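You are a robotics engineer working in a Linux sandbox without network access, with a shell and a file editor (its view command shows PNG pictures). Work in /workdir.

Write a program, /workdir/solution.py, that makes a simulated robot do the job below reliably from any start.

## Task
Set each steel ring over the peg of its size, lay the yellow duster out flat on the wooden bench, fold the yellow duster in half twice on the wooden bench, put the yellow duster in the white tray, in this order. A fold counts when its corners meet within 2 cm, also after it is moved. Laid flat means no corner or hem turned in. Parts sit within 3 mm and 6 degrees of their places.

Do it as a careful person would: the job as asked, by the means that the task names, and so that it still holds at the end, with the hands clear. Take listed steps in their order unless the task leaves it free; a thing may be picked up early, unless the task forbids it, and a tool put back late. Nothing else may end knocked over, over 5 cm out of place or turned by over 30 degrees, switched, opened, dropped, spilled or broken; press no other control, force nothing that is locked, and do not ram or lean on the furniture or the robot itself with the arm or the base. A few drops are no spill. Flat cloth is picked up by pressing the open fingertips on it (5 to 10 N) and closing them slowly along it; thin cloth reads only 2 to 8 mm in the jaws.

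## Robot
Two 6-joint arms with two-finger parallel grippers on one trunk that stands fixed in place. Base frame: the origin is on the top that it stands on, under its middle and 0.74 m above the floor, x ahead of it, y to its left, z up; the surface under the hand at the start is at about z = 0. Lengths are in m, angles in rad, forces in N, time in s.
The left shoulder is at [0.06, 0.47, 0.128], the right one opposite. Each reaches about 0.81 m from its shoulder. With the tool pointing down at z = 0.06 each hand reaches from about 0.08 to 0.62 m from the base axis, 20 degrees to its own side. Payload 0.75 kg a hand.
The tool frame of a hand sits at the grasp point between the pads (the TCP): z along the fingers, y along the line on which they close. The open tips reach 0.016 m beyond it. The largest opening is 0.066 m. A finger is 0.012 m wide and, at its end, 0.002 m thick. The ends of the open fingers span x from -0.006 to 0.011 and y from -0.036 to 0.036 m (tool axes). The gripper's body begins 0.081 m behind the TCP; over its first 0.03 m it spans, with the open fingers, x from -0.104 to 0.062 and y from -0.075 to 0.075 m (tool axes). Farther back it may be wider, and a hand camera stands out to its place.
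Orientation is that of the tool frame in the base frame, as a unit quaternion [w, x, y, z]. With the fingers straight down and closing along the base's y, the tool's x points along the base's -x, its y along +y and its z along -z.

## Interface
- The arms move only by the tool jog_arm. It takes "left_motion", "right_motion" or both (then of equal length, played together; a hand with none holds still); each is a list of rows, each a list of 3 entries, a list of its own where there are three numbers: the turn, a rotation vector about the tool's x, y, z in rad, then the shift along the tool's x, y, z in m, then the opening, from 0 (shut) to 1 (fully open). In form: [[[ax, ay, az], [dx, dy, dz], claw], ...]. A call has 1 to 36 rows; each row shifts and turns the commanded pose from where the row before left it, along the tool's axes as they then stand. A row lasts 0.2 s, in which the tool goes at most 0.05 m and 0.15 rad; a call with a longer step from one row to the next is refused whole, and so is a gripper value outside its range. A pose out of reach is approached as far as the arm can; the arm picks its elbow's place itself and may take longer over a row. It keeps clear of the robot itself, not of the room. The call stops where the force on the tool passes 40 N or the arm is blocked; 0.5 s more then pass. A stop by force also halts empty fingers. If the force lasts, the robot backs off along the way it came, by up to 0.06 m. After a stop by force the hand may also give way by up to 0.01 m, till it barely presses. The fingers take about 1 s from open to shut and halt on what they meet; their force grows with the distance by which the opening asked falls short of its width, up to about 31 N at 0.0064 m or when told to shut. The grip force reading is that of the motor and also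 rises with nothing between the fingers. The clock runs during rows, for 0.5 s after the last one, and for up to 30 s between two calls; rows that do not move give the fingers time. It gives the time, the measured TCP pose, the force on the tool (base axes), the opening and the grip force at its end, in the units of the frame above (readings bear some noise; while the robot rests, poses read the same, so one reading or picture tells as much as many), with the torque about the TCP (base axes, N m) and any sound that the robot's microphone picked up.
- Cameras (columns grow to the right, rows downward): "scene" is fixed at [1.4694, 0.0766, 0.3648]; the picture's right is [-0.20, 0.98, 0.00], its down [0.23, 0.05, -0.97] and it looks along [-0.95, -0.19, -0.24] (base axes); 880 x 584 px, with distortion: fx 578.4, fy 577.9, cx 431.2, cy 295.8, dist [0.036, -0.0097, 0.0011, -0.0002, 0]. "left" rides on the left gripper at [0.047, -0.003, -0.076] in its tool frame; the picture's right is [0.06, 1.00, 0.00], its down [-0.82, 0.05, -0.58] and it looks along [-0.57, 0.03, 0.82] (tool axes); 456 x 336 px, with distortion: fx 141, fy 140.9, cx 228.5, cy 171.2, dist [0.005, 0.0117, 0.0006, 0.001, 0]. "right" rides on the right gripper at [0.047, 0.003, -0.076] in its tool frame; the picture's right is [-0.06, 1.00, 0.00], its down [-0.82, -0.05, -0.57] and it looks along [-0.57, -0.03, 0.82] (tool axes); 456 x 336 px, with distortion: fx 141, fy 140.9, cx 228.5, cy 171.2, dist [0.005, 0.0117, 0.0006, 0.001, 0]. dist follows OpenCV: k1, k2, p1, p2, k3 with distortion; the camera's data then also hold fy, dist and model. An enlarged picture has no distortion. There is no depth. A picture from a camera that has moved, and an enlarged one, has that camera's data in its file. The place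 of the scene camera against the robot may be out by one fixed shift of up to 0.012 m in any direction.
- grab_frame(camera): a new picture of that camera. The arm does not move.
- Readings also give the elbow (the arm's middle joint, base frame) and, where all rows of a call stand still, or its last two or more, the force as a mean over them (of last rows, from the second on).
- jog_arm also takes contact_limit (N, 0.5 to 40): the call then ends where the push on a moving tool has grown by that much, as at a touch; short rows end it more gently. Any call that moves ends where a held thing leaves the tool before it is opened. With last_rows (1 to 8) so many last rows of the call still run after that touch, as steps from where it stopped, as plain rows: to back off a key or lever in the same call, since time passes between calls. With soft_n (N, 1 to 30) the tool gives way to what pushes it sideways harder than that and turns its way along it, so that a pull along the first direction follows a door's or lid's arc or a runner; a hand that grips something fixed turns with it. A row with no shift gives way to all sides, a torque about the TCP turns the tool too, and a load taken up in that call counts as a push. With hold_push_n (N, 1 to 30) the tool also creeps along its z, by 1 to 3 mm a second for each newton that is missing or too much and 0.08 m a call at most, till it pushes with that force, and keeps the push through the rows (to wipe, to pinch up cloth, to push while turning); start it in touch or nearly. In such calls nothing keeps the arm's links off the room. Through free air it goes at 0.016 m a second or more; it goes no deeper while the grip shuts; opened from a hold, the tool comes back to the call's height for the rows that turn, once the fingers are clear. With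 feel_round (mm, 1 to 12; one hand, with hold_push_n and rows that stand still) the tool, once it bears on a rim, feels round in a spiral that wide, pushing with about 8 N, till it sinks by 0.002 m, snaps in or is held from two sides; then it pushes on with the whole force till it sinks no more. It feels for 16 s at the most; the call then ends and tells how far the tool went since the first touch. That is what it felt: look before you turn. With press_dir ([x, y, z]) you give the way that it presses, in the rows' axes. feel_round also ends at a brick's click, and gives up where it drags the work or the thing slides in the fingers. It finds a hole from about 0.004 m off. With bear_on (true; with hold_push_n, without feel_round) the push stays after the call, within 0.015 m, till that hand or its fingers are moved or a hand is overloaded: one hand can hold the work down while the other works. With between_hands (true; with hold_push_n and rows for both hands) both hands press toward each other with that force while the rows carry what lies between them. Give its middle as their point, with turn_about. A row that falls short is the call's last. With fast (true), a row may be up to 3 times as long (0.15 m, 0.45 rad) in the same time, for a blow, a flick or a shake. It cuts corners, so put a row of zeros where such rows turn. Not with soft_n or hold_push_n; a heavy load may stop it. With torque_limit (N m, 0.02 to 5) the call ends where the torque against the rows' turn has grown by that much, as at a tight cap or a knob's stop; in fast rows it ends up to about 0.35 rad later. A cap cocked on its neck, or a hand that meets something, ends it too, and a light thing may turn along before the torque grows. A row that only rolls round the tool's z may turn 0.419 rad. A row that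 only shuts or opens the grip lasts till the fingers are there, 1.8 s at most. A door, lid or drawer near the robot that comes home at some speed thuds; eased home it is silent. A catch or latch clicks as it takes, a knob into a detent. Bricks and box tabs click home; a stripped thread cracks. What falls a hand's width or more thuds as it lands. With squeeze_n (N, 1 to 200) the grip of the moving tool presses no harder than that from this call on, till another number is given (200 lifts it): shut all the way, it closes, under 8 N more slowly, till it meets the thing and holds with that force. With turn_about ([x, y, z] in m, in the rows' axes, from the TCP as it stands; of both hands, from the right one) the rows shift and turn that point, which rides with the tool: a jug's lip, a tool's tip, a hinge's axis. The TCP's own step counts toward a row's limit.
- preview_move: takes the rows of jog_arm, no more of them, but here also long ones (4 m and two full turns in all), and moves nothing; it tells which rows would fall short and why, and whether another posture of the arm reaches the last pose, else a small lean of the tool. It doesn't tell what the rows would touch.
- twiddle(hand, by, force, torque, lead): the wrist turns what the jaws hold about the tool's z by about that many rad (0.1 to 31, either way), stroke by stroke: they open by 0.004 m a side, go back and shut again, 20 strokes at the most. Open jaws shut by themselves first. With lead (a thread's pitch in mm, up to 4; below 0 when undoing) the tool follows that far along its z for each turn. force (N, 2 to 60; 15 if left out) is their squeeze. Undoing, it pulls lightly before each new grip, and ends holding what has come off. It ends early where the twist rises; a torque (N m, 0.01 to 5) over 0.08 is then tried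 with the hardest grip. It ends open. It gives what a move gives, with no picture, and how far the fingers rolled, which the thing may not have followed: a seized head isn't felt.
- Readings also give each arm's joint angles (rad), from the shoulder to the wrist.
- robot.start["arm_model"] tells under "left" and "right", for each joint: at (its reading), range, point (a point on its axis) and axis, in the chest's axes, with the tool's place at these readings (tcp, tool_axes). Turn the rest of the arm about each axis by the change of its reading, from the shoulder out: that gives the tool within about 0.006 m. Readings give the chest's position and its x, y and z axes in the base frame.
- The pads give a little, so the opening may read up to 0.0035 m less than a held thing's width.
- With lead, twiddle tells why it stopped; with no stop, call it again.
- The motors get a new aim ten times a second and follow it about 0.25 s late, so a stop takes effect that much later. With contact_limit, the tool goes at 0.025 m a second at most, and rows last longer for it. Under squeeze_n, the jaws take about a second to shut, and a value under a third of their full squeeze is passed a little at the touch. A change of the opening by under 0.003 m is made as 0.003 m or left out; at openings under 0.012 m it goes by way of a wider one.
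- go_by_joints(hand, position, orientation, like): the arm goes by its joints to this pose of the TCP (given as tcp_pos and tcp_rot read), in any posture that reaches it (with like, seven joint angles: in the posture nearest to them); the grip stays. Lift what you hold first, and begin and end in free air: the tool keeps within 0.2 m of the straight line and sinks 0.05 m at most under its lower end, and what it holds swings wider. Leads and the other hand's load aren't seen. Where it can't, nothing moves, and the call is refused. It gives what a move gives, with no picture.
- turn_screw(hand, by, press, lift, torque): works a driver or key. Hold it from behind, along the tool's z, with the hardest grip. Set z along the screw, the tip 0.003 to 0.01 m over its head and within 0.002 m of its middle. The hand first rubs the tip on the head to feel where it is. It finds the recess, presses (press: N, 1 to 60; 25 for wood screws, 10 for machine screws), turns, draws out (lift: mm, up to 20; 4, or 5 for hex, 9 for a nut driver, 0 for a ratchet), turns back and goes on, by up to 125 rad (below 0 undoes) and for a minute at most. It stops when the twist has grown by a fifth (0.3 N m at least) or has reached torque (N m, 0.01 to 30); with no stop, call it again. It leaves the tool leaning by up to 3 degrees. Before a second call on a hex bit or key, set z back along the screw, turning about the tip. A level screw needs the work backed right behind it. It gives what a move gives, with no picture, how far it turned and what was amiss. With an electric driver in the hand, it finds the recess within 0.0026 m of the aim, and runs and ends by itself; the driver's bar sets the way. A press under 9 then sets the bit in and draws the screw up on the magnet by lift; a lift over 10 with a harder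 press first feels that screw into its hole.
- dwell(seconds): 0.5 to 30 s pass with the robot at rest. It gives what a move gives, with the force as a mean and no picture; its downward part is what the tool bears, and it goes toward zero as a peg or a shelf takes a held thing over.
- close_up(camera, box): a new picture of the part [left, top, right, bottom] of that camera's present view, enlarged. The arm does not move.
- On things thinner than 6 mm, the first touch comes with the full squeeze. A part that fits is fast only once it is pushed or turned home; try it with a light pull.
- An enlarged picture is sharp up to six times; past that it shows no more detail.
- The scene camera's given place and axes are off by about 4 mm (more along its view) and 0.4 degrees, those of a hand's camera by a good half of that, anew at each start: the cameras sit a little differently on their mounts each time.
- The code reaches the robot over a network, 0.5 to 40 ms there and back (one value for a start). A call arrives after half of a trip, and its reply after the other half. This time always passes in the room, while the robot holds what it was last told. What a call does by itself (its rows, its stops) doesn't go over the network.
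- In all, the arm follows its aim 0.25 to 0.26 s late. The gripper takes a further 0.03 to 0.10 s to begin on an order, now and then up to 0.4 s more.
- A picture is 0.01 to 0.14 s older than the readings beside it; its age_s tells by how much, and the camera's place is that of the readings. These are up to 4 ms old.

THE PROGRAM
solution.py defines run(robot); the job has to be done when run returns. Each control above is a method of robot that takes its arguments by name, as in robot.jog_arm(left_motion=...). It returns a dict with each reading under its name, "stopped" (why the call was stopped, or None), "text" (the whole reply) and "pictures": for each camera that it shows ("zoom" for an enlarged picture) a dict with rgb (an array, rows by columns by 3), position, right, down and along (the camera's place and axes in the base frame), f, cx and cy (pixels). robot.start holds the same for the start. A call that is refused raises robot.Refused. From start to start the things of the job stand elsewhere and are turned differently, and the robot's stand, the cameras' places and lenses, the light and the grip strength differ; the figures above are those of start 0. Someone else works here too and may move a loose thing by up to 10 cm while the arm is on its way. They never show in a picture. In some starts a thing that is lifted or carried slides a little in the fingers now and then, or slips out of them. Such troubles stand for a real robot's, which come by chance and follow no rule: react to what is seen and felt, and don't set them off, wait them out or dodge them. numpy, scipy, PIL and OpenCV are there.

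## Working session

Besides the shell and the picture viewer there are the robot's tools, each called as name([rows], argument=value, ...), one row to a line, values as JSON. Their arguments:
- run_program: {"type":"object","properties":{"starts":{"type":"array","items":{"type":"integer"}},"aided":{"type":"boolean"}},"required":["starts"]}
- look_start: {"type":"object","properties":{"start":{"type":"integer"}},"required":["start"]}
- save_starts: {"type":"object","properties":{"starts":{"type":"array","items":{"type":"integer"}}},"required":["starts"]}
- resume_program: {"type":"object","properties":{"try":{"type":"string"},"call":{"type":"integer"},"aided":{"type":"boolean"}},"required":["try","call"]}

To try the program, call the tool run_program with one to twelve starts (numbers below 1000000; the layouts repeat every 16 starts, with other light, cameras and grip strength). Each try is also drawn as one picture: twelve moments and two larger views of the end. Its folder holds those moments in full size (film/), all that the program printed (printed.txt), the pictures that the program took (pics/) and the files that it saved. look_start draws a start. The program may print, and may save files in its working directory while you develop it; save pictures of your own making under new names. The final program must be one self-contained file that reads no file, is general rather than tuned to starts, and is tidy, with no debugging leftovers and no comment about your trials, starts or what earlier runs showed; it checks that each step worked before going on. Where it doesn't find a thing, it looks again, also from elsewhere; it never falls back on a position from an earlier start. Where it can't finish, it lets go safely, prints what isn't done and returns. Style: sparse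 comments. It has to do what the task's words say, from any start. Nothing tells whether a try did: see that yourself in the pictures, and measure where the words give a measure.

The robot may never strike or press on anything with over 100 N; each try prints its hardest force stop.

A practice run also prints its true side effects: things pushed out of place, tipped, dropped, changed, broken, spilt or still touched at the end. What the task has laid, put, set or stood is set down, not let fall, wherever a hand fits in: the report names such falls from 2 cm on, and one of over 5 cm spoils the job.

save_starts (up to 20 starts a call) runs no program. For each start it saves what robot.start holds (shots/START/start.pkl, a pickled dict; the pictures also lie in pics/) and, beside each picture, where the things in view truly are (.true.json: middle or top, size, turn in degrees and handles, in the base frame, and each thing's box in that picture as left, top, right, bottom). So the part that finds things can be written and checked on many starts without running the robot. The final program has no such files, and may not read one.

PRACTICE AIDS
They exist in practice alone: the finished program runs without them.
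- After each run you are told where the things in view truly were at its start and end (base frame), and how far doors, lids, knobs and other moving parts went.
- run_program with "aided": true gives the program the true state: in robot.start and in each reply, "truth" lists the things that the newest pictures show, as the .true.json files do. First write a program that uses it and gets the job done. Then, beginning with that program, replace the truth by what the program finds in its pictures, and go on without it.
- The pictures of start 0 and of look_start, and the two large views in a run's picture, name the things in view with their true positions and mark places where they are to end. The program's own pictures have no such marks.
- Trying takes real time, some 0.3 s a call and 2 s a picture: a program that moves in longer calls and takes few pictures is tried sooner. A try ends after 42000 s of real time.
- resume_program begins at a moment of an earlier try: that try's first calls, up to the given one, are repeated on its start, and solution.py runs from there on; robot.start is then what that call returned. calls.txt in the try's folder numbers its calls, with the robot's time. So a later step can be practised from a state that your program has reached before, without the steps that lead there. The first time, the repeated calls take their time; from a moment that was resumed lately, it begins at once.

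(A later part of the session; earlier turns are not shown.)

```bash
cd /workdir && head -120 runs/010_start16/log.txt | cut -c1-260
```

```text
V {'o': 0.036, 'kb': 'across', 'shake': True, 'v': 0.12, 'rel': 'plain', 'kf': 'edge', 't': 0, 'g': 0.05, 'tr': 'stack'}
  [13s t=3.5 #1] R [0.52, -0.296, 0.267, 1.3, 0.12, 0.0] e [0.4, -0.7, -2.3][-9, -23, -1] F [-4.4, -1.9, -2.5] w 66.1
  pic 0 right survey
   pegs {30: 0.82, 24: 0.8, 20: 0.74, 16: 0.64, 12: 0.73, 8: 0.65}
  pic 1 right spot
   ring 16 [ 0.5018 -0.1695  0.0218] 4 0.93
  pic 2 right spot
   ring 30 [ 0.6494 -0.1817  0.026 ] 2 0.95
  pic 3 right spot
   ring 8 [ 0.2609 -0.1475  0.0183] 2 0.88
   survey misses [0.2236 0.7459] 8
MARKS stand [ 0.409  -0.3006  0.043   0.0275] {16: [-7.0, 4.0, -4.0], 8: [-4.0, -8.0, 5.0]}
   errors left [0. 0. 0. 0. 0. 0. 0. 0. 0. 0. 0. 0. 0. 0. 0.]
   errors right [ 0.   1.1  1.  -1.1  7.4  0.5  0.   0.  -0.1 -0.1  0.1  0.   0.   0.   0. ]
  [34s t=7.8 #6] R [0.295, -0.152, 0.27, 0.3, -0.0, 0.0] e [3.2, 1.3, -10.0][6, -4, -29] F [5.7, 7.2, 3.9] w 66.1
  pic 4 right survey
   pegs {}
  pic 5 right spot
   ring 24 [ 0.3663 -0.116   0.0278] 2 0.94
  pic 6 right spot
   ring 16 [ 0.5068 -0.1679  0.0194] 2 0.92
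  pic 7 right spot
   ring 20 [0.5755 0.0607 0.0139] 0 0.86
  pic 8 right spot
   ring 12 [ 0.4662 -0.0536  0.0191] 0 0.9
  pic 9 right spot
   ring 8 [ 0.2607 -0.1406  0.0151] 12 0.92
   survey misses [0.45   0.8808] 13
MARKS stand [ 0.4114 -0.295   0.043   0.0024] {16: [-1.0, 6.0, -2.0], 8: [-1.0, 4.0, 1.0], 24: [-1.0, 5.0, 0.0], 20: [-5.0, 4.0, 3.0], 12: [-5.0, 4.0, 5.0]}
   errors left [0. 0. 0. 0. 0. 0. 0. 0. 0. 0. 0. 0. 0. 0. 0.]
   errors right [-0.   1.6  2.1  3.9 -1.6 26.6  0.  -0.  -0.1  0.3  0.2  0.6  0.2 -0.3  0. ]
  [57s t=11.7 #13] R [0.51, -0.205, 0.261, 0.532, 0.24, -0.0] e [-2.2, -0.5, -5.5][-1, -16, -17] F [-11.0, -6.0, -5.5] w 66.1
  pic 10 right survey
   pegs {20: 0.81, 16: 0.78, 12: 0.76, 8: 0.62}
  pic 11 right spot
   ring 16 [ 0.5041 -0.1717  0.0314] 2 0.97
  pic 12 right spot
   ring 30 [ 0.6531 -0.1845  0.0221] 1 0.95
  pic 13 right spot
   ring 12 [ 0.4743 -0.0513  0.0099] 5 0.9
   survey misses [0.4463 1.5429] 20
MARKS stand [ 0.4107 -0.2968  0.043  -0.0074] {16: [0.0, 2.0, 0.0], 8: [1.0, 3.0, 2.0], 24: [0.0, 3.0, 1.0], 20: [-2.0, 0.0, 3.0], 12: [1.0, 2.0, 1.0], 30: [2.0, 2.0, -3.0]}
   errors left [0. 0. 0. 0. 0. 0. 0. 0. 0. 0. 0. 0. 0. 0. 0.]
   errors right [-0.   1.3  2.  -2.4  0.6 33.7  0.  -0.  -0.1 -0.4  0.   0.7  0.6  0.  -0.2]
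  [75s t=15.0 #18] R [0.37, -0.068, 0.266, 0.913, 0.16, -0.0] e [-1.7, -0.8, -8.1][-1, -20, -17] F [-8.0, -10.8, -6.9] w 66.1
  pic 14 right survey
   pegs {}
  pic 15 right spot
   ring 24 [ 0.3689 -0.1152  0.028 ] 6 0.94
  pic 16 right spot
   ring 16 [ 0.5056 -0.1731  0.0205] 3 0.93
  pic 17 right spot
   ring 20 [0.5849 0.0545 0.0148] 1 0.89
  pic 18 right spot
   ring 30 [ 0.6523 -0.1884  0.022 ] 1 0.91
  pic 19 right spot
   ring 12 [ 0.4709 -0.0563  0.0206] 2 0.92
   survey misses [0.5269 1.6191] 25
MARKS stand [ 0.4093 -0.2981  0.043  -0.004 ] {16: [-2.0, 2.0, -1.0], 8: [-1.0, 1.0, 2.0], 24: [-2.0, 2.0, 2.0], 20: [-3.0, 1.0, 2.0], 12: [-2.0, 1.0, 1.0], 30: [-1.0, 1.0, -2.0]}
   errors left [0. 0. 0. 0. 0. 0. 0. 0. 0. 0. 0. 0. 0. 0. 0.]
   errors right [-0.   0.2  2.3 -1.7  3.5 30.4 -0.  -0.  -0.2 -0.5  0.9  0.7  1.1 -0.2 -0.2]
  [103s t=20.3 #25] L [0.495, 0.046, 0.226, -1.4, 0.56, -0.0] e [-1.1, -2.6, -0.0][-4, -5, 2] F [3.7, -3.6, 4.1] w 66.1 R [0.27, -0.3, 0.22, 0.681, 0.0, -0.0] e [0.8, 1.1, -3.0][2, -9, -16] F [3.4, 4.9, 3.2] w 66.1
  pic 20 left survey
   pegs {}
  pic 21 left spot
   ring 24 [ 0.3657 -0.1111  0.0198] 1 0.89
  pic 22 left spot
   ring 16 [ 0.4974 -0.1729  0.0213] 1 0.92
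  pic 23 left spot
   ring 12 [ 0.4724 -0.0547  0.0141] 1 0.89
  pic 24 left spot
   ring 20 [0.5886 0.0483 0.014 ] 4 0.82
  pic 25 left spot
   ring 30 [ 0.644  -0.1971  0.0219] 2 0.91
  pic 26 left spot
   ring 8 [ 0.2607 -0.1234  0.012 ] 2 0.84
   survey misses [0.4381 1.5794] 29
MARKS stand [ 0.4099 -0.2994  0.043  -0.0086] {16: [-1.0, -0.0, -0.0], 8: [0.0, 1.0, 2.0], 24: [-0.0, 1.0, 1.0], 20: [-1.0, -2.0, 2.0], 12: [-0.0, -1.0, 2.0], 30: [0.0, -1.0, -2.0]}
   errors left [  3.    1.    0.9  -5.1  -8.  -44.2  -0.1  -0.3   0.   -0.2  -0.   -0.9  -0.1  -0.    0. ]
   errors right [-3.6 -0.   2.2 -2.6  4.1 31.1  0.1  0.3 -0.3 -0.5  1.   0.7  1.1 -0.2 -0.2]
  [130s t=24.9 #33] L [0.269, 0.021, 0.267, -0.6, 0.12, -0.0] e [0.1, 0.9, -2.2][-6, 1, 17] F [-4.5, 10.7, -6.3] w 66.1
  pic 27 left survey
   pegs {}
  pic 28 left spot
   ring 24 [ 0.3718 -0.1215  0.0191] 1 0.9
  pic 29 left spot
   ring 12 [ 0.4737 -0.06    0.0117] 0 0.83
  pic 30 left spot
   ring 16 [ 0.5053 -0.177   0.0188] 0 0.94
  pic 31 left spot
   ring 8 [ 0.2625 -0.1386  0.0164] 0 0.84
   survey misses [0.4443 1.5536] 33
MARKS stand [ 0.4108 -0.2999  0.043  -0.01  ] {16: [0.0, -1.0, -0.0], 8: [2.0, 1.0, 2.0], 24: [1.0, 0.0, 2.0], 20: [0.0, -2.0, 2.0], 12: [1.0, -1.0, 2.0], 30: [1.0, -2.0, -2.0]}
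   errors left [ -0.5  -0.7   0.4   1.2 -10.5 -47.4  -0.7  -0.2   0.6  -1.2   0.2  -1.1   0.4   0.3   0. ]
   errors right [-4.5  0.2  2.2 -3.   4.  31.5  0.7  0.2 -0.3 -0.4  1.1  0.7  1.1 -0.2 -0.2]
  [149s t=28.9 #39] L [0.27, 0.3, 0.22, -0.681, -0.0, 0.0] e [0.3, -1.8, 0.3][-3, 3, 5] F [2.8, -4.2, 2.2] w 66.1 R [0.27, -0.129, 0.107, 1.018, 0.0, -0.0] e [1.0, -6.5, -6.8][-10, -19, -23] F [-3.7, -5.7, -0.2] w 66.1
  pic 32 right ring8
   ring 8 [ 0.2613 -0.1411  0.0139] 14 0.91
   survey misses [0.5161 1.5599] 34
GRASP right 8 [ 0.2634 -0.1397  0.0087] tilt 14 swing -10 tool 30 err [1.4 1.3 1.7] 0
  [160s t=30.9 #41] R [0.26, -0.143, 0.063, 0.844, 0.519, 0.0] e [4.3, -4.2, -7.3][11, -25, -30] F [4.5, 4.8, -2.0] w 47.1
  [166s t=32.1 #42] R [0.259, -0.139, 0.051, 0.825, 0.551, 0.031] e [4.0, -3.6, -0.9][10, -1, -29] F [0.3, 0.9, 2.6] w 47.1
  [169s t=32.9 #43] R [0.256, -0.14, 0.039, 0.834, 0.52, 0.029] e [4.7, -4.2, -1.2][14, 2, -31] F [1.9, 0.7, 3.5] w 47.1
   ease [ 0.7663 -0.591  -0.24    3.326   2.5457 -2.1919]
  [172s t=33.8 #44] R [0.256, -0.14, 0.021, 0.834, 0.52, 0.029] e [2.7, -1.8, -1.3][21, -4, -22] F [0.3, 0.8, 3.4] w 47.1
  [178s t=34.9 #45] R [0.256, -0.14, 0.021, 0.834, 0.52, 0.029] e [3.5, -3.0, -2.0][14, -2, -25] F [-0.4, 1.8, 3.7] w 26.6
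  [197s t=38.4 #46] R [0.681, -0.298, 0.122, 0.27, 0.439, 0.0] e [-1.7, -1.9, -5.9][13, -22, -17] F [-14.1, -4.0, -3.1] w 26.6
  pic 33 right peg8
   peg [1.0613 0.9347 0.    ] 0.81
   survey misses [0.537  1.5452] 35
HELD 8 score 0.78 was [ 1.  -0.8 11.6] 16.0 seen [ 0.6  0.6 14.8] 33.0 lean [-3.3  8.5] relerr [ 2.2  0.2 -2.4] ringz -2.4 tilt 6
  [205s t=39.7 #48] R [0.658, -0.305, 0.092, 0.27, 0.576, 0.0] e [-0.2, -0.6, -16.3][13, -33, -14] F [11.6, 3.5, -2.5] w 26.6
  [212s t=41.2 #49] R [0.66, -0.309, 0.091, 0.264, 0.615, 0.004] e [1.0, -5.5, -4.7][14, -13, -24] F [5.1, 1.7, 1.2] w 26.6
  [216s t=41.9 #50] R [0.657, -0.3, 0.071, 0.256, 0.588, 0.024] e [1.4, -5.4, 0.1][17, -5, -26] F [-0.3, -0.6, 1.2] w 26.6
   ease [ 0.3996  0.0475  4.7585  3.1644  7.4619 -1.909 ]
  [224s t=43.4 #51] R [0.658, -0.304, 0.074, 0.26, 0.587, 0.015] e [2.3, -4.8, 1.0][17, -8, -22] F [2.1, -0.2, 1.9] w 26.6
  [229s t=44.1 #52] R [0.655, -0.3, 0.066, 0.253, 0.584, 0.022] e [2.2, -4.7, 1.4][11, -5, -23] F [2.2, 0.6, 2.3] w 26.6
   ease [-0.0985  0.1386  0.3609 -5.7499  3.2256 -0.8908]
OVER 8 [-2.3  0.  14. ] 4
  [233s t=44.9 #53] R [0.655, -0.3, 0.06, 0.253, 0.584, 0.022] e [2.3, -4.3, 0.8][11, -3, -21] F [0.5, 0.2, 2.0] w 26.6
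```

View /workdir/runs/010_start16/film.png

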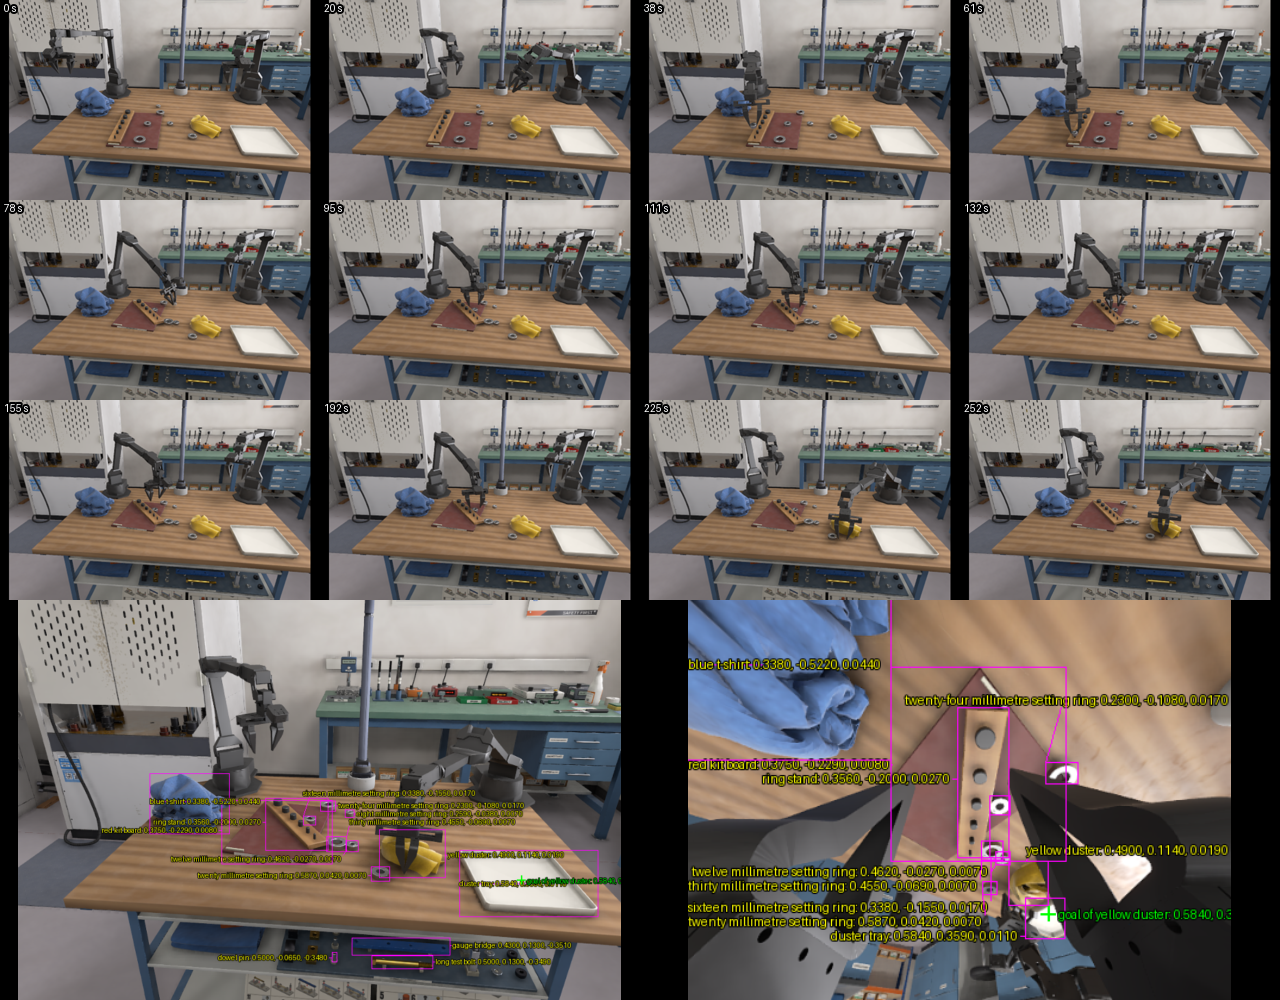

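```bash
cd /workdir && sed -n 121,215p runs/010_start16/log.txt | cut -c1-230
```

```text
   sunk [ 0.0051  0.5492 -6.1503 -6.3079  5.3525  1.1352]
  [238s t=45.6 #54] R [0.655, -0.3, 0.054, 0.253, 0.584, 0.022] e [3.7, -4.1, 4.8][9, 6, -19] F [1.8, -0.8, 3.7] w 26.6
   sunk [ 1.4124  0.7525 -8.1656 -8.2475 14.4149  2.8304]
  [245s t=46.5 #55] R [0.655, -0.3, 0.079, 0.253, 0.584, 0.022] e [-1.5, -5.3, -18.6][10, -32, -21] F [0.7, 0.0, -3.0] w 25.1
  [253s t=48.0 #56] R [0.671, -0.301, 0.124, 0.27, 0.576, 0.0] e [-2.1, -1.4, -6.3][4, -18, -10] F [-12.3, -3.7, -1.8] w 25.1
  pic 34 right peg8
   peg [-0.4703  0.1589  0.    ] 0.8
   survey misses [0.5076 1.5644] 36
HELD 8 score 0.84 was [ 0.6  0.6 14.8] 33.0 seen [ 0.4  0.8 11. ] 26.0 lean [ 0.4 -6. ] relerr [-2.7 -0.7  1.1] ringz 1.1 tilt 7
  [260s t=49.0 #58] R [0.66, -0.304, 0.089, 0.271, 0.454, 0.0] e [-2.2, -1.9, -4.5][5, -16, -13] F [-12.4, -3.0, -1.9] w 25.1
  [270s t=50.6 #59] R [0.664, -0.307, 0.076, 0.271, 0.476, 0.004] e [1.5, -3.9, 1.1][9, -5, -20] F [1.8, -0.6, 1.4] w 25.1
  [274s t=51.4 #60] R [0.659, -0.3, 0.063, 0.261, 0.46, 0.02] e [2.0, -6.1, 0.9][12, -3, -20] F [2.2, 0.2, 2.7] w 25.1
   ease [ 0.5312 -2.1952 -0.2107  2.9348  2.0305 -0.4159]
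  [283s t=52.9 #61] R [0.66, -0.303, 0.071, 0.263, 0.464, 0.011] e [2.2, -4.5, -1.9][15, -6, -21] F [4.4, 0.4, 1.2] w 25.1
  [287s t=53.6 #62] R [0.658, -0.3, 0.066, 0.256, 0.46, 0.021] e [2.1, -6.1, -2.8][9, -6, -21] F [4.2, 0.3, 2.1] w 25.1
   ease [-0.0631 -1.6016 -0.9067 -5.5593 -0.3021 -0.3141]
  [296s t=55.1 #63] R [0.66, -0.303, 0.075, 0.266, 0.467, 0.012] e [1.1, -4.9, -3.6][15, -11, -20] F [6.0, 1.0, 1.3] w 25.1
  [301s t=56.0 #64] R [0.659, -0.299, 0.068, 0.255, 0.465, 0.02] e [1.4, -5.2, -0.4][12, -5, -22] F [-3.0, -2.1, 0.5] w 25.1
   ease [ 0.3466 -0.3065  3.1898 -2.9133  5.8795 -1.6911]
  [308s t=57.5 #65] R [0.661, -0.303, 0.072, 0.263, 0.465, 0.013] e [2.0, -4.9, -0.2][5, -5, -19] F [2.3, -0.3, 2.3] w 25.1
  [312s t=58.2 #66] R [0.658, -0.3, 0.064, 0.265, 0.46, 0.019] e [2.5, -4.9, 1.1][7, 1, -19] F [1.7, -0.1, 1.6] w 25.1
   ease [ 0.5476 -0.0006  1.2858  1.2352  6.428  -0.5811]
OVER 8 [ 2.7  0.  11. ] 1
  [316s t=58.9 #67] R [0.658, -0.3, 0.058, 0.265, 0.46, 0.019] e [1.9, -5.0, 1.9][7, 1, -19] F [1.3, 0.0, 4.9] w 25.1
   sunk [-0.0448 -0.0921 -3.9185  1.2565  6.4282 -0.5749]
  [321s t=59.6 #68] R [0.658, -0.3, 0.052, 0.265, 0.46, 0.019] e [2.9, -4.8, 7.8][7, 7, -20] F [-0.9, -1.3, 10.7] w 25.1
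   sunk [ 0.9606  0.1045 -4.0264  1.4519 12.2188 -1.3844]
  [327s t=60.5 #69] R [0.658, -0.3, 0.077, 0.265, 0.46, 0.019] e [-0.2, -5.6, -14.0][6, -18, -21] F [-0.9, -1.0, -4.2] w 25.1
  [337s t=62.1 #70] R [0.68, -0.298, 0.122, 0.27, 0.454, 0.0] e [-1.7, -3.1, -6.0][4, -18, -11] F [-15.5, -4.5, -2.8] w 25.1
  pic 35 right peg8
   peg [-0.6504 -0.4405  0.    ] 0.81
   survey misses [0.6121 1.5653] 37
HELD 8 score 0.85 was [ 0.4  0.8 11. ] 26.0 seen [ 0.1  0.9 12. ] 26.3 lean [-1.7  0.9] relerr [-1.1 -0.2  0.5] ringz 0.5 tilt 2
  [344s t=63.1 #72] R [0.659, -0.305, 0.09, 0.27, 0.457, 0.0] e [0.2, -1.2, -17.4][8, -39, -11] F [13.8, 3.7, -2.1] w 25.1
  [353s t=64.7 #73] R [0.661, -0.308, 0.09, 0.267, 0.501, 0.002] e [1.5, -4.8, -6.4][17, -16, -23] F [6.6, 1.9, 0.7] w 25.1
  [357s t=65.4 #74] R [0.657, -0.3, 0.071, 0.254, 0.473, 0.023] e [1.4, -5.3, 0.6][9, -2, -20] F [1.3, 0.6, 1.4] w 25.1
   ease [-0.1122 -0.4076  6.9638 -7.332  14.2562  2.3662]
  [365s t=66.9 #75] R [0.66, -0.304, 0.072, 0.266, 0.465, 0.011] e [2.3, -4.7, 1.2][12, -1, -22] F [1.7, -0.2, 2.8] w 25.1
  [370s t=67.6 #76] R [0.657, -0.3, 0.064, 0.258, 0.458, 0.022] e [2.5, -6.1, 1.4][11, -3, -18] F [0.9, -0.4, 2.4] w 25.1
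   ease [ 0.1637 -1.4065  0.1753 -1.6508 -1.8642  3.0694]
  [378s t=69.1 #77] R [0.659, -0.303, 0.071, 0.265, 0.466, 0.009] e [1.2, -4.6, -3.9][13, -13, -20] F [4.5, 1.1, 0.8] w 25.1
  [382s t=70.0 #78] R [0.658, -0.3, 0.069, 0.257, 0.469, 0.02] e [1.3, -5.1, -3.1][13, -15, -22] F [5.9, 0.8, 1.9] w 25.1
   ease [ 0.0702 -0.5176  0.7779 -0.6901 -2.332  -1.2863]
OVER 8 [ 1.7 -1.  11. ] 1
  [385s t=70.7 #79] R [0.658, -0.3, 0.063, 0.257, 0.469, 0.02] e [1.6, -5.2, -0.7][10, -9, -20] F [3.0, 0.2, 2.1] w 25.1
   sunk [ 0.3811 -0.6094 -2.7334 -3.1231  3.7699  0.5858]
  [390s t=71.4 #80] R [0.658, -0.3, 0.057, 0.257, 0.469, 0.02] e [1.8, -4.6, 2.7][11, -5, -20] F [1.0, 0.2, 6.8] w 25.1
   sunk [ 0.5931 -0.0074 -5.3413 -2.6623  8.0936 -0.0229]
  [397s t=72.5 #81] R [0.658, -0.3, 0.082, 0.257, 0.469, 0.02] e [-0.3, -5.5, -16.6][12, -26, -22] F [1.2, 0.1, -4.8] w 25.1
  [421s t=75.8 #82] R [0.288, 0.018, 0.061, 1.135, 0.457, 0.0] e [-0.1, -8.6, -12.0][16, -27, -23] F [-3.3, -7.0, -1.1] w 25.1
  pic 36 right stage
  [427s t=77.0 #84] R [0.259, -0.045, 0.061, 1.135, 0.457, 0.0] e [1.9, -4.6, -14.4][18, -33, -26] F [3.6, 7.1, -3.5] w 25.1
  [434s t=78.3 #85] R [0.26, -0.04, 0.047, 1.124, 0.496, 0.018] e [4.8, -5.3, -3.7][14, -12, -25] F [1.5, -0.1, 2.2] w 25.1
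  [438s t=79.0 #86] R [0.254, -0.04, 0.03, 1.121, 0.469, 0.025] e [4.6, -5.1, -3.7][16, -10, -29] F [1.6, 0.9, 1.8] w 25.1
   ease [-0.1839  0.2612  0.0309  1.5543  2.7074 -3.5942]
  [443s t=79.7 #87] R [0.254, -0.04, 0.023, 1.121, 0.469, 0.025] e [4.8, -4.2, -1.6][14, -7, -27] F [0.0, 0.1, 3.5] w 25.1
  [449s t=81.2 #88] R [0.254, -0.04, 0.023, 1.121, 0.469, 0.025] e [5.0, -3.9, -1.3][14, -5, -29] F [1.0, 0.6, 0.4] w 42.9
  [452s t=82.2 #89] R [0.254, -0.04, 0.073, 1.121, 0.469, 0.025] e [1.7, -10.7, -20.6][10, -41, -25] F [0.1, -0.7, -3.5] w 42.9
  [460s t=84.3 #90] R [0.379, -0.109, 0.116, 0.846, 0.0, 0.0] e [-2.5, -4.1, -7.0][2, -18, -21] F [-5.6, -6.9, -0.9] w 66.1
  pic 37 right ring24
  pic 38 right ring24
  [471s t=86.3 #93] R [0.348, -0.145, 0.11, 0.845, 0.0, 0.0] e [0.2, -1.0, -11.2][5, -24, -20] F [5.6, 8.2, 0.3] w 66.1
  pic 39 right ring24
   ring 16 [ 0.3381 -0.1551  0.0257] 5 0.93
   survey misses [0.5519 1.5636] 38
   survey misses [0.5832 1.5626] 38
GRASP right 16 [ 0.3383 -0.1549  0.0171] tilt 0 swing 0 tool 0 err [0.3 0.1 0.1] 0
  [479s t=88.0 #95] R [0.338, -0.155, 0.07, 0.847, 0.0, 0.0] e [0.9, -1.4, -5.8][7, -19, -20] F [2.5, 3.9, 1.5] w 57.0
  [484s t=89.4 #96] R [0.341, -0.155, 0.057, 0.843, 0.025, 0.015] e [4.0, -3.8, -0.4][1, -1, -26] F [2.0, 1.0, 2.5] w 57.0
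  [487s t=90.1 #97] R [0.334, -0.151, 0.045, 0.846, 0.001, 0.026] e [4.0, -3.6, -0.9][2, -2, -23] F [1.2, 0.9, 3.6] w 57.0
   ease [-0.0376  0.1707 -0.534   1.2865 -0.8547  2.3443]
  [491s t=91.0 #98] R [0.334, -0.151, 0.03, 0.846, 0.001, 0.026] e [3.9, -3.9, 11.4][2, 3, -26] F [-4.5, -3.7, 26.1] w 56.6
  [495s t=91.7 #99] R [0.334, -0.151, 0.07, 0.846, 0.001, 0.026] e [-0.6, -8.7, -16.3][0, -35, -24] F [-0.1, -0.9, -3.8] w 57.0
TROUBLE a finger came down on something
  [499s t=93.1 #100] R [0.347, -0.145, 0.115, 0.847, 0.0, 0.0] e [-0.7, -5.6, -13.8][-2, -34, -23] F [-1.4, -2.4, -3.3] w 66.1
  pic 40 right ring16
   ring 16 [ 0.3382 -0.1548  0.024 ] 6 0.94
   survey misses [0.5829 1.5626] 39
GRASP right 16 [ 0.3389 -0.1545  0.0171] tilt 6 swing -20 tool 6 err [0.9 0.5 0.1] 0
  [505s t=94.7 #102] R [0.338, -0.155, 0.071, 0.498, 0.109, 0.0] e [2.8, -4.9, -9.4][8, -19, -24] F [6.9, 5.8, -0.8] w 57.0
  [510s t=95.8 #103] R [0.337, -0.15, 0.062, 0.486, 0.131, 0.03] e [4.2, -4.6, -0.2][5, 6, -19] F [0.8, 0.3, 3.5] w 57.0
  [512s t=96.6 #104] R [0.334, -0.15, 0.047, 0.493, 0.103, 0.019] e [4.6, -4.8, -0.6][2, 6, -19] F [0.7, 0.5, 2.5] w 57.0
   ease [ 0.3258 -0.2143 -0.4498 -3.0043 -0.7578 -0.5876]
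  [516s t=97.5 #105] R [0.334, -0.15, 0.03, 0.493, 0.103, 0.019] e [3.9, -4.2, 12.4][4, 12, -21] F [-5.3, -4.1, 26.0] w 57.8
  [520s t=98.2 #106] R [0.334, -0.15, 0.07, 0.493, 0.103, 0.019] e [0.0, -8.5, -15.6][-2, -27, -34] F [-0.5, 0.0, -4.1] w 57.0
TROUBLE a finger came down on something
  [526s t=99.9 #107] R [0.347, -0.145, 0.115, 0.848, 0.0, 0.0] e [-2.4, -4.3, -6.2][5, -19, -20] F [-6.4, -5.3, -1.4] w 66.1
  pic 41 right ring16
   ring 16 [ 0.3383 -0.1551  0.023 ] 10 0.93
   survey misses [0.5765 1.5629] 40
GRASP right 16 [ 0.3393 -0.1546  0.0163] tilt 10 swing -20 tool 10 err [ 1.3  0.4 -0.7] 0
  [534s t=101.8 #109] R [0.338, -0.155, 0.071, 0.497, 0.172, 0.0] e [3.7, -5.1, -9.4][7, -20, -26] F [4.7, 6.5, -1.4] w 57.0
  [539s t=103.0 #110] R [0.336, -0.15, 0.062, 0.485, 0.196, 0.032] e [4.4, -4.5, -0.2][8, -2, -20] F [1.4, 0.9, 3.1] w 57.0
  [542s t=103.7 #111] R [0.333, -0.151, 0.046, 0.488, 0.174, 0.02] e [4.2, -4.3, -0.7][4, 5, -21] F [0.4, 0.0, 2.0] w 57.0
   ease [-0.156   0.2269 -0.4836 -4.4806  6.613  -0.92  ]
```

```bash
cd /workdir && for s in 17 18 19 20; do echo "== $s"; grep -E "^(GRASP|HELD|OVER|PLACED|TROUBLE|SEATED)" runs/010_start$s/log.txt | cut -c1-190; done
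```

```text
== 17
GRASP right 20 [ 0.3644 -0.2323  0.017 ] tilt 0 swing 20 tool 0 err [-4.6  2.7  0. ] 0
HELD 20 score 0.89 was [ 0.7 -0.5 12.6] 0.2 seen [ 0.4  0.1 13.1] -1.6 lean [-0.8 -1.1] relerr [-0.7  0.2 -0.8] ringz -0.8 tilt 1
OVER 20 [ 0.3  0.  12. ] 1
HELD 20 score 0.9 was [ 0.4  0.1 13.1] -0.7 seen [ 0.4  0.1 13.4] -1.9 lean [-1.1 -0.5] relerr [-1.  -0.3 -0.8] ringz -0.8 tilt 2
OVER 20 [ 1.3  1.  14. ] 1
HELD 20 score 0.91 was [ 0.4  0.1 13.4] -1.3 seen [ 0.2  0.1 13.8] -0.5 lean [-1.5  1.3] relerr [-0.6 -0.5 -1.3] ringz -1.3 tilt 4
OVER 20 [ 1.3  0.  12. ] 2
PLACED 20 score 0.95 off [-0.7 -0.2] z 44.8 tilt 3.0 true [  0.3   0.  -10. ] 0
GRASP right 24 [ 0.4271 -0.0874  0.0131] tilt 14 swing 50 tool -14 err [-5.9  3.6  0.1] 16
HELD 24 score 0.82 was [-0.4 -0.5 14.6] 0.3 seen [-0.8  0.2 15. ] 0.1 lean [-0.6  1.3] relerr [-1.  -0.1 -0.1] ringz -0.1 tilt 4
OVER 24 [ 0.9  0.  13. ] 2
PLACED 24 score 0.95 off [-0.1 -0.1] z 43.9 tilt 2.0 true [  0.9   0.  -10. ] 0
GRASP right 16 [ 0.5404 -0.1869  0.017 ] tilt 0 swing 0 tool 0 err [-5.6  4.1  0. ] 0
HELD 16 score 0.89 was [ 0.6  0.3 10.3] 0.1 seen [-0.3  0.2 11.8] -2.2 lean [ 1.1 -7.9] relerr [-1.1 -0.1 -0.8] ringz -0.8 tilt 6
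OVER 16 [ 0.7  0.  13. ] 1
PLACED 16 score 0.95 off [-0.8 -0. ] z 45.3 tilt 2.8 true [  0.7   0.  -10. ] 0
GRASP right 30 [ 0.6105 -0.0479  0.007 ] tilt 0 swing 0 tool 30 err [-6.5  4.1  0. ] 0
TROUBLE a finger came down on something
GRASP right 30 [ 0.611  -0.0476  0.007 ] tilt 0 swing 0 tool 30 err [-6.   4.4  0. ] 0
TROUBLE the 30 mm ring slipped out
GRASP right 12 [ 0.7084 -0.157   0.007 ] tilt 0 swing -10 tool 37 err [-5.6  5.   0. ] 0
TROUBLE a finger came down on something
GRASP right 12 [ 0.7085 -0.1572  0.007 ] tilt 0 swing -10 tool 37 err [-5.5  4.8 -0. ] 0
GRASP right 12 [ 0.263  -0.0369  0.0071] tilt 0 swing 0 tool 5 err [-7.   3.1  0.1] 0
HELD 12 score 0.79 was [ 1.3  0.4 11. ] 4.7 seen [ 0.3  0.3 13.7] 1.7 lean [  4.5 -14.1] relerr [-0.1 -0.5 -1.5] ringz -1.5 tilt 12
OVER 12 [ 0.2 -1.  14. ] 1
PLACED 12 score 0.94 off [-0.4  0.5] z 45.9 tilt 1.5 true [  0.2   1.  -10. ] 0
GRASP right 8 [ 0.7002 -0.0668  0.0071] tilt 0 swing 0 tool 50 err [-5.8  4.2  0.1] 0
GRASP right 8 [ 0.258  -0.0398  0.0071] tilt 0 swing 0 tool 14 err [-7.   2.2  0.1] 0
HELD 8 score 0.89 was [ 1.7 -0.3 11.4] 13.6 seen [ 0.   0.4 15.2] 9.3 lean [  4.5 -14.9] relerr [ 1.7  0.3 -1.7] ringz -1.7 tilt 11
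OVER 8 [-2.3  1.   8. ] 2
PLACED 8 score 0.89 off [-0.6  0.4] z 48.3 tilt 2.0 true [  0.7   1.  -10. ] 0
GRASP right 8 [ 0.6527 -0.2963  0.0428] tilt 3 swing -10 tool 17 err [-9.3  2.7  9.8] 0
TROUBLE the 8 mm ring was not gripped well
TROUBLE that ring needs no moving
GRASP right 30 [ 0.5758 -0.0773  0.0113] tilt 11 swing 10 tool 16 err [-5.2  3.7 -0.7] 12
HELD 30 score 0.89 was [ 6.2 -1.5 20.9] 23.6 seen [ 1.1  0.2 18.4] 23.3 lean [-6.4 -4. ] relerr [-0.4  0.5 -1.1] ringz -1.1 tilt 7
OVER 30 [-0. -1. 12.] 8
PLACED 30 score 0.95 off [-0.5 -0.7] z 43.3 tilt 2.1 true [  1.  -1. -10.] 0
SEATED {8, 12, 16, 20, 24, 30}
== 18
GRASP right 24 [ 0.3161 -0.2249  0.0071] tilt 0 swing 0 tool 0 err [-5.9  3.1  0.1] 0
HELD 24 score 0.85 was [ 1.5  0.7 10.7] 0.1 seen [ 0.6  0.5 12.3] -3.2 lean [ 2.1 -2.5] relerr [-1.3  0.2 -0.6] ringz -0.6 tilt 1
OVER 24 [ 0.9  0.  11. ] 2
HELD 24 score 0.83 was [ 0.6  0.5 12.3] -1.6 seen [ 0.9  0.5 11.5] -0.0 lean [-0.2  2. ] relerr [-1.2  0.4 -0.2] ringz -0.2 tilt 3
OVER 24 [ 1.9  0.  11. ] 2
PLACED 24 score 0.92 off [-0.6  0.5] z 44.8 tilt 2.7 true [  0.9   0.  -10. ] 0
GRASP right 8 [ 0.3111 -0.1425  0.0083] tilt 8 swing 40 tool 20 err [-6.9  3.5  1.3] 0
HELD 8 score 0.87 was [ 2.2 -0.8 12. ] 13.5 seen [ 2.6  0.8 16.6] 17.3 lean [ 3.6 -6.2] relerr [-0.1  1.2 -0.6] ringz -0.6 tilt 4
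OVER 8 [-0.3 -1.  12. ] 5
PLACED 8 score 0.88 off [ 0.5 -0. ] z 47.9 tilt 1.3 true [  0.7   0.  -10. ] 0
GRASP right 16 [ 0.5225 -0.2199  0.0171] tilt 0 swing 0 tool 0 err [-5.5  5.1  0.1] 0
TROUBLE the 16 mm ring was not gripped well
TROUBLE the 16 mm ring is not where it was
GRASP right 12 [ 0.3925 -0.0327  0.0078] tilt 16 swing -10 tool 20 err [-5.5  4.3  0.8] 0
HELD 12 score 0.87 was [ 0.2  0.1 12.3] 4.6 seen [ 1.1  0.7 15.6] 18.2 lean [0.4 2.9] relerr [ 0.2  0.5 -1. ] ringz -1.0 tilt 5
OVER 12 [-1.8  0.  11. ] 2
HELD 12 score 0.86 was [ 1.1  0.7 15.6] 18.2 seen [ 0.9  0.7 15.7] 17.7 lean [1.5 0.6] relerr [-0.3  1.  -0.4] ringz -0.4 tilt 3
OVER 12 [ 0.2  1.  14. ] 2
HELD 12 score 0.88 was [ 0.9  0.7 15.7] 18.0 seen [ 0.8  0.8 15.8] 17.3 lean [1.2 0.4] relerr [ 0.1  0.5 -0.5] ringz -0.5 tilt 3
OVER 12 [ 0.2 -1.  15. ] 2
GRASP right 12 [ 0.2583 -0.0409  0.0059] tilt 8 swing 50 tool 13 err [-6.7  2.1 -1.1] 0
HELD 12 score 0.84 was [ 0.8 -0.2 10.2] 4.8 seen [ 0.3  0.8 11.7] 9.6 lean [ 2.9 -5.8] relerr [ 0.1  1.1 -0.8] ringz -0.8 tilt 3
OVER 12 [ 0.2 -1.  16. ] 3
HELD 12 score 0.86 was [ 0.3  0.8 11.7] 9.6 seen [ 0.2  0.9 11.7] 9.8 lean [ 2.6 -5.9] relerr [-0.3  1.1 -0.9] ringz -0.9 tilt 3
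OVER 12 [-0.8  0.  11. ] 3
PLACED 12 score 0.93 off [-0.7  0.1] z 47.6 tilt 2.7 true [  0.2   0.  -10. ] 0
GRASP right 30 [ 0.6366 -0.1105  0.017 ] tilt 0 swing 0 tool 25 err [-6.4  5.5  0. ] 0
HELD 30 score 0.83 was [ 5.5  0.4 16.2] 26.0 seen [ 4.1  0.6 17.7] 25.3 lean [0.6 0.3] relerr [-1.1  0.9 -0.6] ringz -0.6 tilt 1
OVER 30 [ 1.  0. 11.] 0
PLACED 30 score 0.93 off [0.3 0.1] z 44.4 tilt 2.4 true [  2.   0. -10.] 0
GRASP right 20 [0.5571 0.0372 0.0069] tilt 0 swing 0 tool 34 err [-6.9  4.2 -0.1] 0
TROUBLE a finger came down on something
GRASP right 20 [0.5577 0.0374 0.007 ] tilt 0 swing 0 tool 34 err [-6.3  4.4 -0. ] 0
GRASP right 20 [ 0.2609 -0.0398  0.0069] tilt 0 swing 0 tool 0 err [-6.1  2.2 -0.1] 0
HELD 20 score 0.81 was [ 1.2  0.7 12.9] -0.0 seen [ 0.1  0.6 15. ] -2.0 lean [ 1.3 -1.3] relerr [-1.5  0.1  0.4] ringz 0.4 tilt 1
OVER 20 [1.3 0.  7. ] 1
PLACED 20 score 0.95 off [-0.4  0.2] z 45.7 tilt 2.6 true [  1.3   0.  -10. ] 0
GRASP right 16 [ 0.5953 -0.2309  0.017 ] tilt 0 swing 0 tool 0 err [-5.7  5.1  0. ] 0
HELD 16 score 0.82 was [ 1.5 -8.5 13.2] 0.2 seen [-1.2  0.6 13.6] -2.4 lean [ 3.1 -7.5] relerr [-1.1  0.3  0.4] ringz 0.4 tilt 5
OVER 16 [ 1.7  1.  13. ] 1
HELD 16 score 0.86 was [-1.2  0.6 13.6] -1.1 seen [-1.6  0.4 14.1] -3.7 lean [ 2.6 -8.9] relerr [-0.5  0.4 -0.6] ringz -0.6 tilt 5
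OVER 16 [ 0.7 -1.  11. ] 2
PLACED 16 score 0.94 off [-0.5  0.2] z 46.9 tilt 2.8 true [  0.7   0.  -10. ] 0
SEATED {8, 12, 16, 20, 24, 30}
== 19
GRASP right 12 [ 0.3111 -0.1553  0.0082] tilt 15 swing 0 tool 19 err [2.1 1.7 1.2] 0
HELD 12 score 0.88 was [ 1.  -1.1 12. ] 4.5 seen [ 1.4  1.4 13.1] 16.8 lean [-1.3  1.5] relerr [ 0.   0.3 -0.8] ringz -0.8 tilt 4
OVER 12 [ 1.2 -1.  14. ] 2
HELD 12 score 0.88 was [ 1.4  1.4 13.1] 16.8 seen [ 1.3  1.5 13.1] 16.4 lean [-1.7  0.1] relerr [ 0.4 -0.5 -1.2] ringz -1.2 tilt 3
OVER 12 [ 0.2  0.  12. ] 2
PLACED 12 score 0.91 off [-0.7  0. ] z 46.1 tilt 1.2 true [  0.2   0.  -10. ] 0
GRASP right 20 [ 0.3879 -0.2144  0.017 ] tilt 0 swing 0 tool 0 err [1.9 0.6 0. ] 0
HELD 20 score 0.87 was [-0.5 -0.5 12.5] -0.2 seen [-0.9  1.1 12.9] -3.1 lean [ 0.  -1.9] relerr [-0.6 -0.8 -1.5] ringz -1.5 tilt 2
OVER 20 [ 0.3  0.  14. ] 2
HELD 20 score 0.87 was [-0.9  1.1 12.9] -1.6 seen [-1.   1.1 12.9] -2.5 lean [-0.5 -0.3] relerr [-1.  -0.4 -1.4] ringz -1.4 tilt 2
OVER 20 [ 2.3  0.  14. ] 2
HELD 20 score 0.86 was [-1.   1.1 12.9] -2.1 seen [-1.1  1.2 12.5] -2.5 lean [-0.8  0.5] relerr [-0.5  0.1 -1.1] ringz -1.1 tilt 3
OVER 20 [ 0.3  0.  12. ] 2
PLACED 20 score 0.94 off [-0.5  0.6] z 44.9 tilt 3.0 true [  0.3   0.  -10. ] 0
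GRASP right 8 [ 0.4143 -0.1611  0.0171] tilt 0 swing 0 tool 16 err [2.3 0.9 0.1] 0
HELD 8 score 0.87 was [-0.2 -0.2 11.9] 16.0 seen [-1.7  1.4 14.4] 11.7 lean [  1.9 -12.5] relerr [ 1.6  1.  -1.4] ringz -1.4 tilt 8
OVER 8 [-0.3 -1.  12. ] 2
PLACED 8 score 0.9 off [-0.5  0.3] z 45.8 tilt 3.8 true [  0.7   0.  -10. ] 0
GRASP right 16 [ 0.504  -0.1952  0.0168] tilt 7 swing -10 tool 7 err [ 3.   0.8 -0.2] 0
HELD 16 score 0.9 was [ 0.6  0.6 11.3] 0.2 seen [-0.1  1.4 12.4] 3.0 lean [ 0.5 -3.1] relerr [-0.8 -0.1 -1.5] ringz -1.5 tilt 1
OVER 16 [-0.3  0.  12. ] 5
PLACED 16 score 0.94 off [-0.6 -0.3] z 46.0 tilt 3.5 true [  0.7   0.  -10. ] 0
GRASP right 30 [ 0.4883 -0.065   0.0069] tilt 0 swing 0 tool 0 err [ 2.3  1.  -0.1] 0
TROUBLE a finger came down on something
GRASP right 30 [ 0.4756 -0.047   0.007 ] tilt 0 swing 0 tool 0 err [ 2.6  1.  -0. ] 0
TROUBLE a finger came down on something
GRASP right 30 [ 0.4696 -0.0387  0.0069] tilt 0 swing 0 tool 2 err [ 2.6  0.3 -0.1] 0
HELD 30 score 0.88 was [-2.8 -1.6 12.7] 1.8 seen [-2.7  1.  12.5] -1.2 lean [ 0.4 -1.3] relerr [-0.   0.2 -1.4] ringz -1.4 tilt 2
OVER 30 [ 1.  0. 11.] 1
PLACED 30 score 0.94 off [0.5 0.6] z 43.9 tilt 2.0 true [  1.   0. -10.] 0
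GRASP right 24 [ 0.6128 -0.1323  0.017 ] tilt 0 swing 0 tool 16 err [ 2.8  0.7 -0. ] 0
HELD 24 score 0.89 was [-0.5 -1.1 13.3] 15.9 seen [-1.7  1.1 13.6] 13.7 lean [-0.5 -0.5] relerr [-0.4  0.4 -0.5] ringz -0.5 tilt 2
OVER 24 [-0.1 -1.  11. ] 1
PLACED 24 score 0.95 off [-0.9 -0.1] z 44.2 tilt 2.1 true [  0.9   0.  -10. ] 0
SEATED {8, 12, 16, 20, 24, 30}
== 20
GRASP right 8 [ 0.2781 -0.1914  0.0086] tilt 8 swing 0 tool 14 err [-5.9 -2.4  1.6] 0
HELD 8 score 0.88 was [-1.9 -1.9 13. ] 13.7 seen [-3.5  0.5 16.9] 9.4 lean [  2.5 -12.3] relerr [ 1.8  0.8 -2.2] ringz -2.2 tilt 8
OVER 8 [-1.3 -1.  16. ] 4
HELD 8 score 0.89 was [-3.5  0.5 16.9] 11.6 seen [-3.2  0.7 17.1] 11.4 lean [ 2.2 -9.3] relerr [ 0.8 -0.1 -1.7] ringz -1.7 tilt 6
OVER 8 [-2.3 -1.  15. ] 4
HELD 8 score 0.88 was [-3.2  0.7 17.1] 11.5 seen [-3.4  0.5 17.3] 11.4 lean [ 1.7 -9.2] relerr [ 0.8  0.3 -2.2] ringz -2.2 tilt 6
OVER 8 [-1.3 -1.  11. ] 3
PLACED 8 score 0.91 off [-0.6  0.2] z 45.9 tilt 1.1 true [  0.7   0.  -10. ] 0
GRASP right 20 [ 0.237  -0.1255  0.0078] tilt 6 swing 30 tool 5 err [-5.  -2.5  0.8] 0
HELD 20 score 0.92 was [-1.1  0.1 10.9] 0.2 seen [-2.8  0.8 11.9] 1.5 lean [-1.4  2. ] relerr [-0.6 -0.9 -2. ] ringz -2.0 tilt 6
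OVER 20 [ 0.3  0.  14. ] 4
HELD 20 score 0.92 was [-2.8  0.8 11.9] 0.8 seen [-2.7  1.2 11.9] 1.5 lean [-1.4  1.5] relerr [-0.4 -0.4 -2.3] ringz -2.3 tilt 5
OVER 20 [ 1.3  0.  14. ] 3
PLACED 20 score 0.95 off [-1.1 -0.1] z 44.8 tilt 3.5 true [  1.3   0.  -10. ] 0
GRASP right 16 [ 0.5268 -0.2018  0.017 ] tilt 0 swing 0 tool 0 err [-6.2 -4.8  0. ] 0
HELD 16 score 0.87 was [-1.1  0.6 13.4] 0.1 seen [-4.   1.7 15.2] -4.2 lean [ 3.3 -9.5] relerr [ 0.1  0.3 -2.5] ringz -2.5 tilt 6
OVER 16 [ 0.7 -1.  17. ] 2
HELD 16 score 0.88 was [-4.   1.7 15.2] -2.1 seen [-3.8  2.  15.2] -4.3 lean [ 1.8 -7.9] relerr [ 0.7  0.9 -2.4] ringz -2.4 tilt 4
OVER 16 [-0.3 -1.  11. ] 3
PLACED 16 score 0.95 off [-0.9 -0.3] z 45.0 tilt 2.8 true [  0.7  -1.  -10. ] 0
GRASP right 24 [ 0.4808 -0.0917  0.0124] tilt 12 swing 60 tool -12 err [-5.2 -4.7 -0.6] 14
HELD 24 score 0.85 was [-1.3 -0.2 12.2] -0.1 seen [-0.8  1.8 11.1] 1.9 lean [-2.  3.] relerr [-1.4 -1.  -0.1] ringz -0.1 tilt 5
OVER 24 [ 2.9  1.  12. ] 2
PLACED 24 score 0.95 off [-0.5 -0.3] z 44.2 tilt 2.8 true [  0.9   0.  -10. ] 0
GRASP right 12 [ 0.6266 -0.1703  0.017 ] tilt 0 swing 0 tool 14 err [-6.4 -6.3 -0. ] 0
TROUBLE the 12 mm ring was not gripped well
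GRASP right 12 [ 0.6335 -0.1625  0.007 ] tilt 0 swing -10 tool 16 err [-10.5  -8.5 -10. ] 0
TROUBLE a finger came down on something
GRASP right 12 [ 0.629  -0.167  -0.0007] tilt 1 swing -30 tool 17 err [-18.  -13.  -17.7] 0
TROUBLE a finger came down on something
GRASP right 12 [ 0.6411 -0.1603  0.017 ] tilt 0 swing 0 tool 18 err [-5.9 -6.3 -0. ] 0
TROUBLE the 12 mm ring was not gripped well
GRASP right 12 [ 0.6405 -0.1593  0.017 ] tilt 0 swing 0 tool 18 err [-5.5 -6.3 -0. ] 0
HELD 12 score 0.85 was [-1.2 -1.  13.6] 18.3 seen [-3.1  1.2 10.8] 18.9 lean [-1.   2.5] relerr [-2.6  0.4  1.6] ringz 1.6 tilt 2
OVER 12 [ 3.2  1.  14. ] 1
HELD 12 score 0.86 was [-3.1  1.2 10.8] 18.6 seen [-4.2  1.3 11.3] 18.7 lean [-0.8  1. ] relerr [-2.5  0.3  1.2] ringz 1.2 tilt 1
OVER 12 [ 2.2 -2.  11. ] 0
HELD 12 score 0.86 was [-4.2  1.3 11.3] 18.6 seen [-3.9  1.3 11.4] 18.7 lean [-0.7  1. ] relerr [-1.8  0.5  1.2] ringz 1.2 tilt 1
OVER 12 [ 1.2  1.  13. ] 1
GRASP right 12 [ 0.2607 -0.0391  0.0071] tilt 0 swing 0 tool 2 err [-5.3 -3.1  0.1] 0
TROUBLE the 12 mm ring slipped out
GRASP right 30 [ 0.6645 -0.0946  0.0132] tilt 13 swing 0 tool 34 err [-5.5 -6.6  0.2] 14
TROUBLE a finger came down on something
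GRASP right 30 [ 0.6651 -0.0943  0.013 ] tilt 13 swing 0 tool 34 err [-4.9 -6.3 -0. ] 14
GRASP right 30 [ 0.2656 -0.0409  0.0178] tilt 26 swing -30 tool -26 err [-4.4 -2.9 -0.2] 26
HELD 30 score 0.82 was [-2.1 -1.7 14.2] -0.2 seen [-2.5  1.9 12.4] -2.9 lean [-1.4 -1.6] relerr [-1.5 -2.3 -0.8] ringz -0.8 tilt 3
OVER 30 [ 3.  3. 11.] 2
HELD 30 score 0.86 was [-2.5  1.9 12.4] -1.6 seen [-2.5  1.9 12.5] 4.5 lean [-4.9  5.5] relerr [-1.3 -2.6 -0.3] ringz -0.3 tilt 9
OVER 30 [ 3.  1. 11.] 2
PLACED 30 score 0.94 off [-1.  -0.5] z 43.5 tilt 2.4 true [  1.   2. -10.] 0
GRASP right 12 [ 0.2542 -0.0478  0.0071] tilt 0 swing 0 tool 2 err [-3.8 -2.8  0.1] 0
HELD 12 score 0.81 was [-0.4 -0.2 10.4] 2.2 seen [-2.4  1.  11.8] -2.0 lean [  5.2 -15.8] relerr [ 1.3  1.5 -2.4] ringz -2.4 tilt 12
OVER 12 [-0.8 -2.  12. ] 1
HELD 12 score 0.83 was [-2.4  1.  11.8] 0.1 seen [-2.3  1.1 11.3] -1.9 lean [  4.9 -14.6] relerr [ 0.4  1.3 -1.9] ringz -1.9 tilt 12
OVER 12 [ 0.2 -2.   8. ] 5
PLACED 12 score 0.94 off [-0.4 -0.4] z 46.2 tilt 2.3 true [  1.2  -1.  -10. ] 0
SEATED {8, 12, 16, 20, 24, 30}
```

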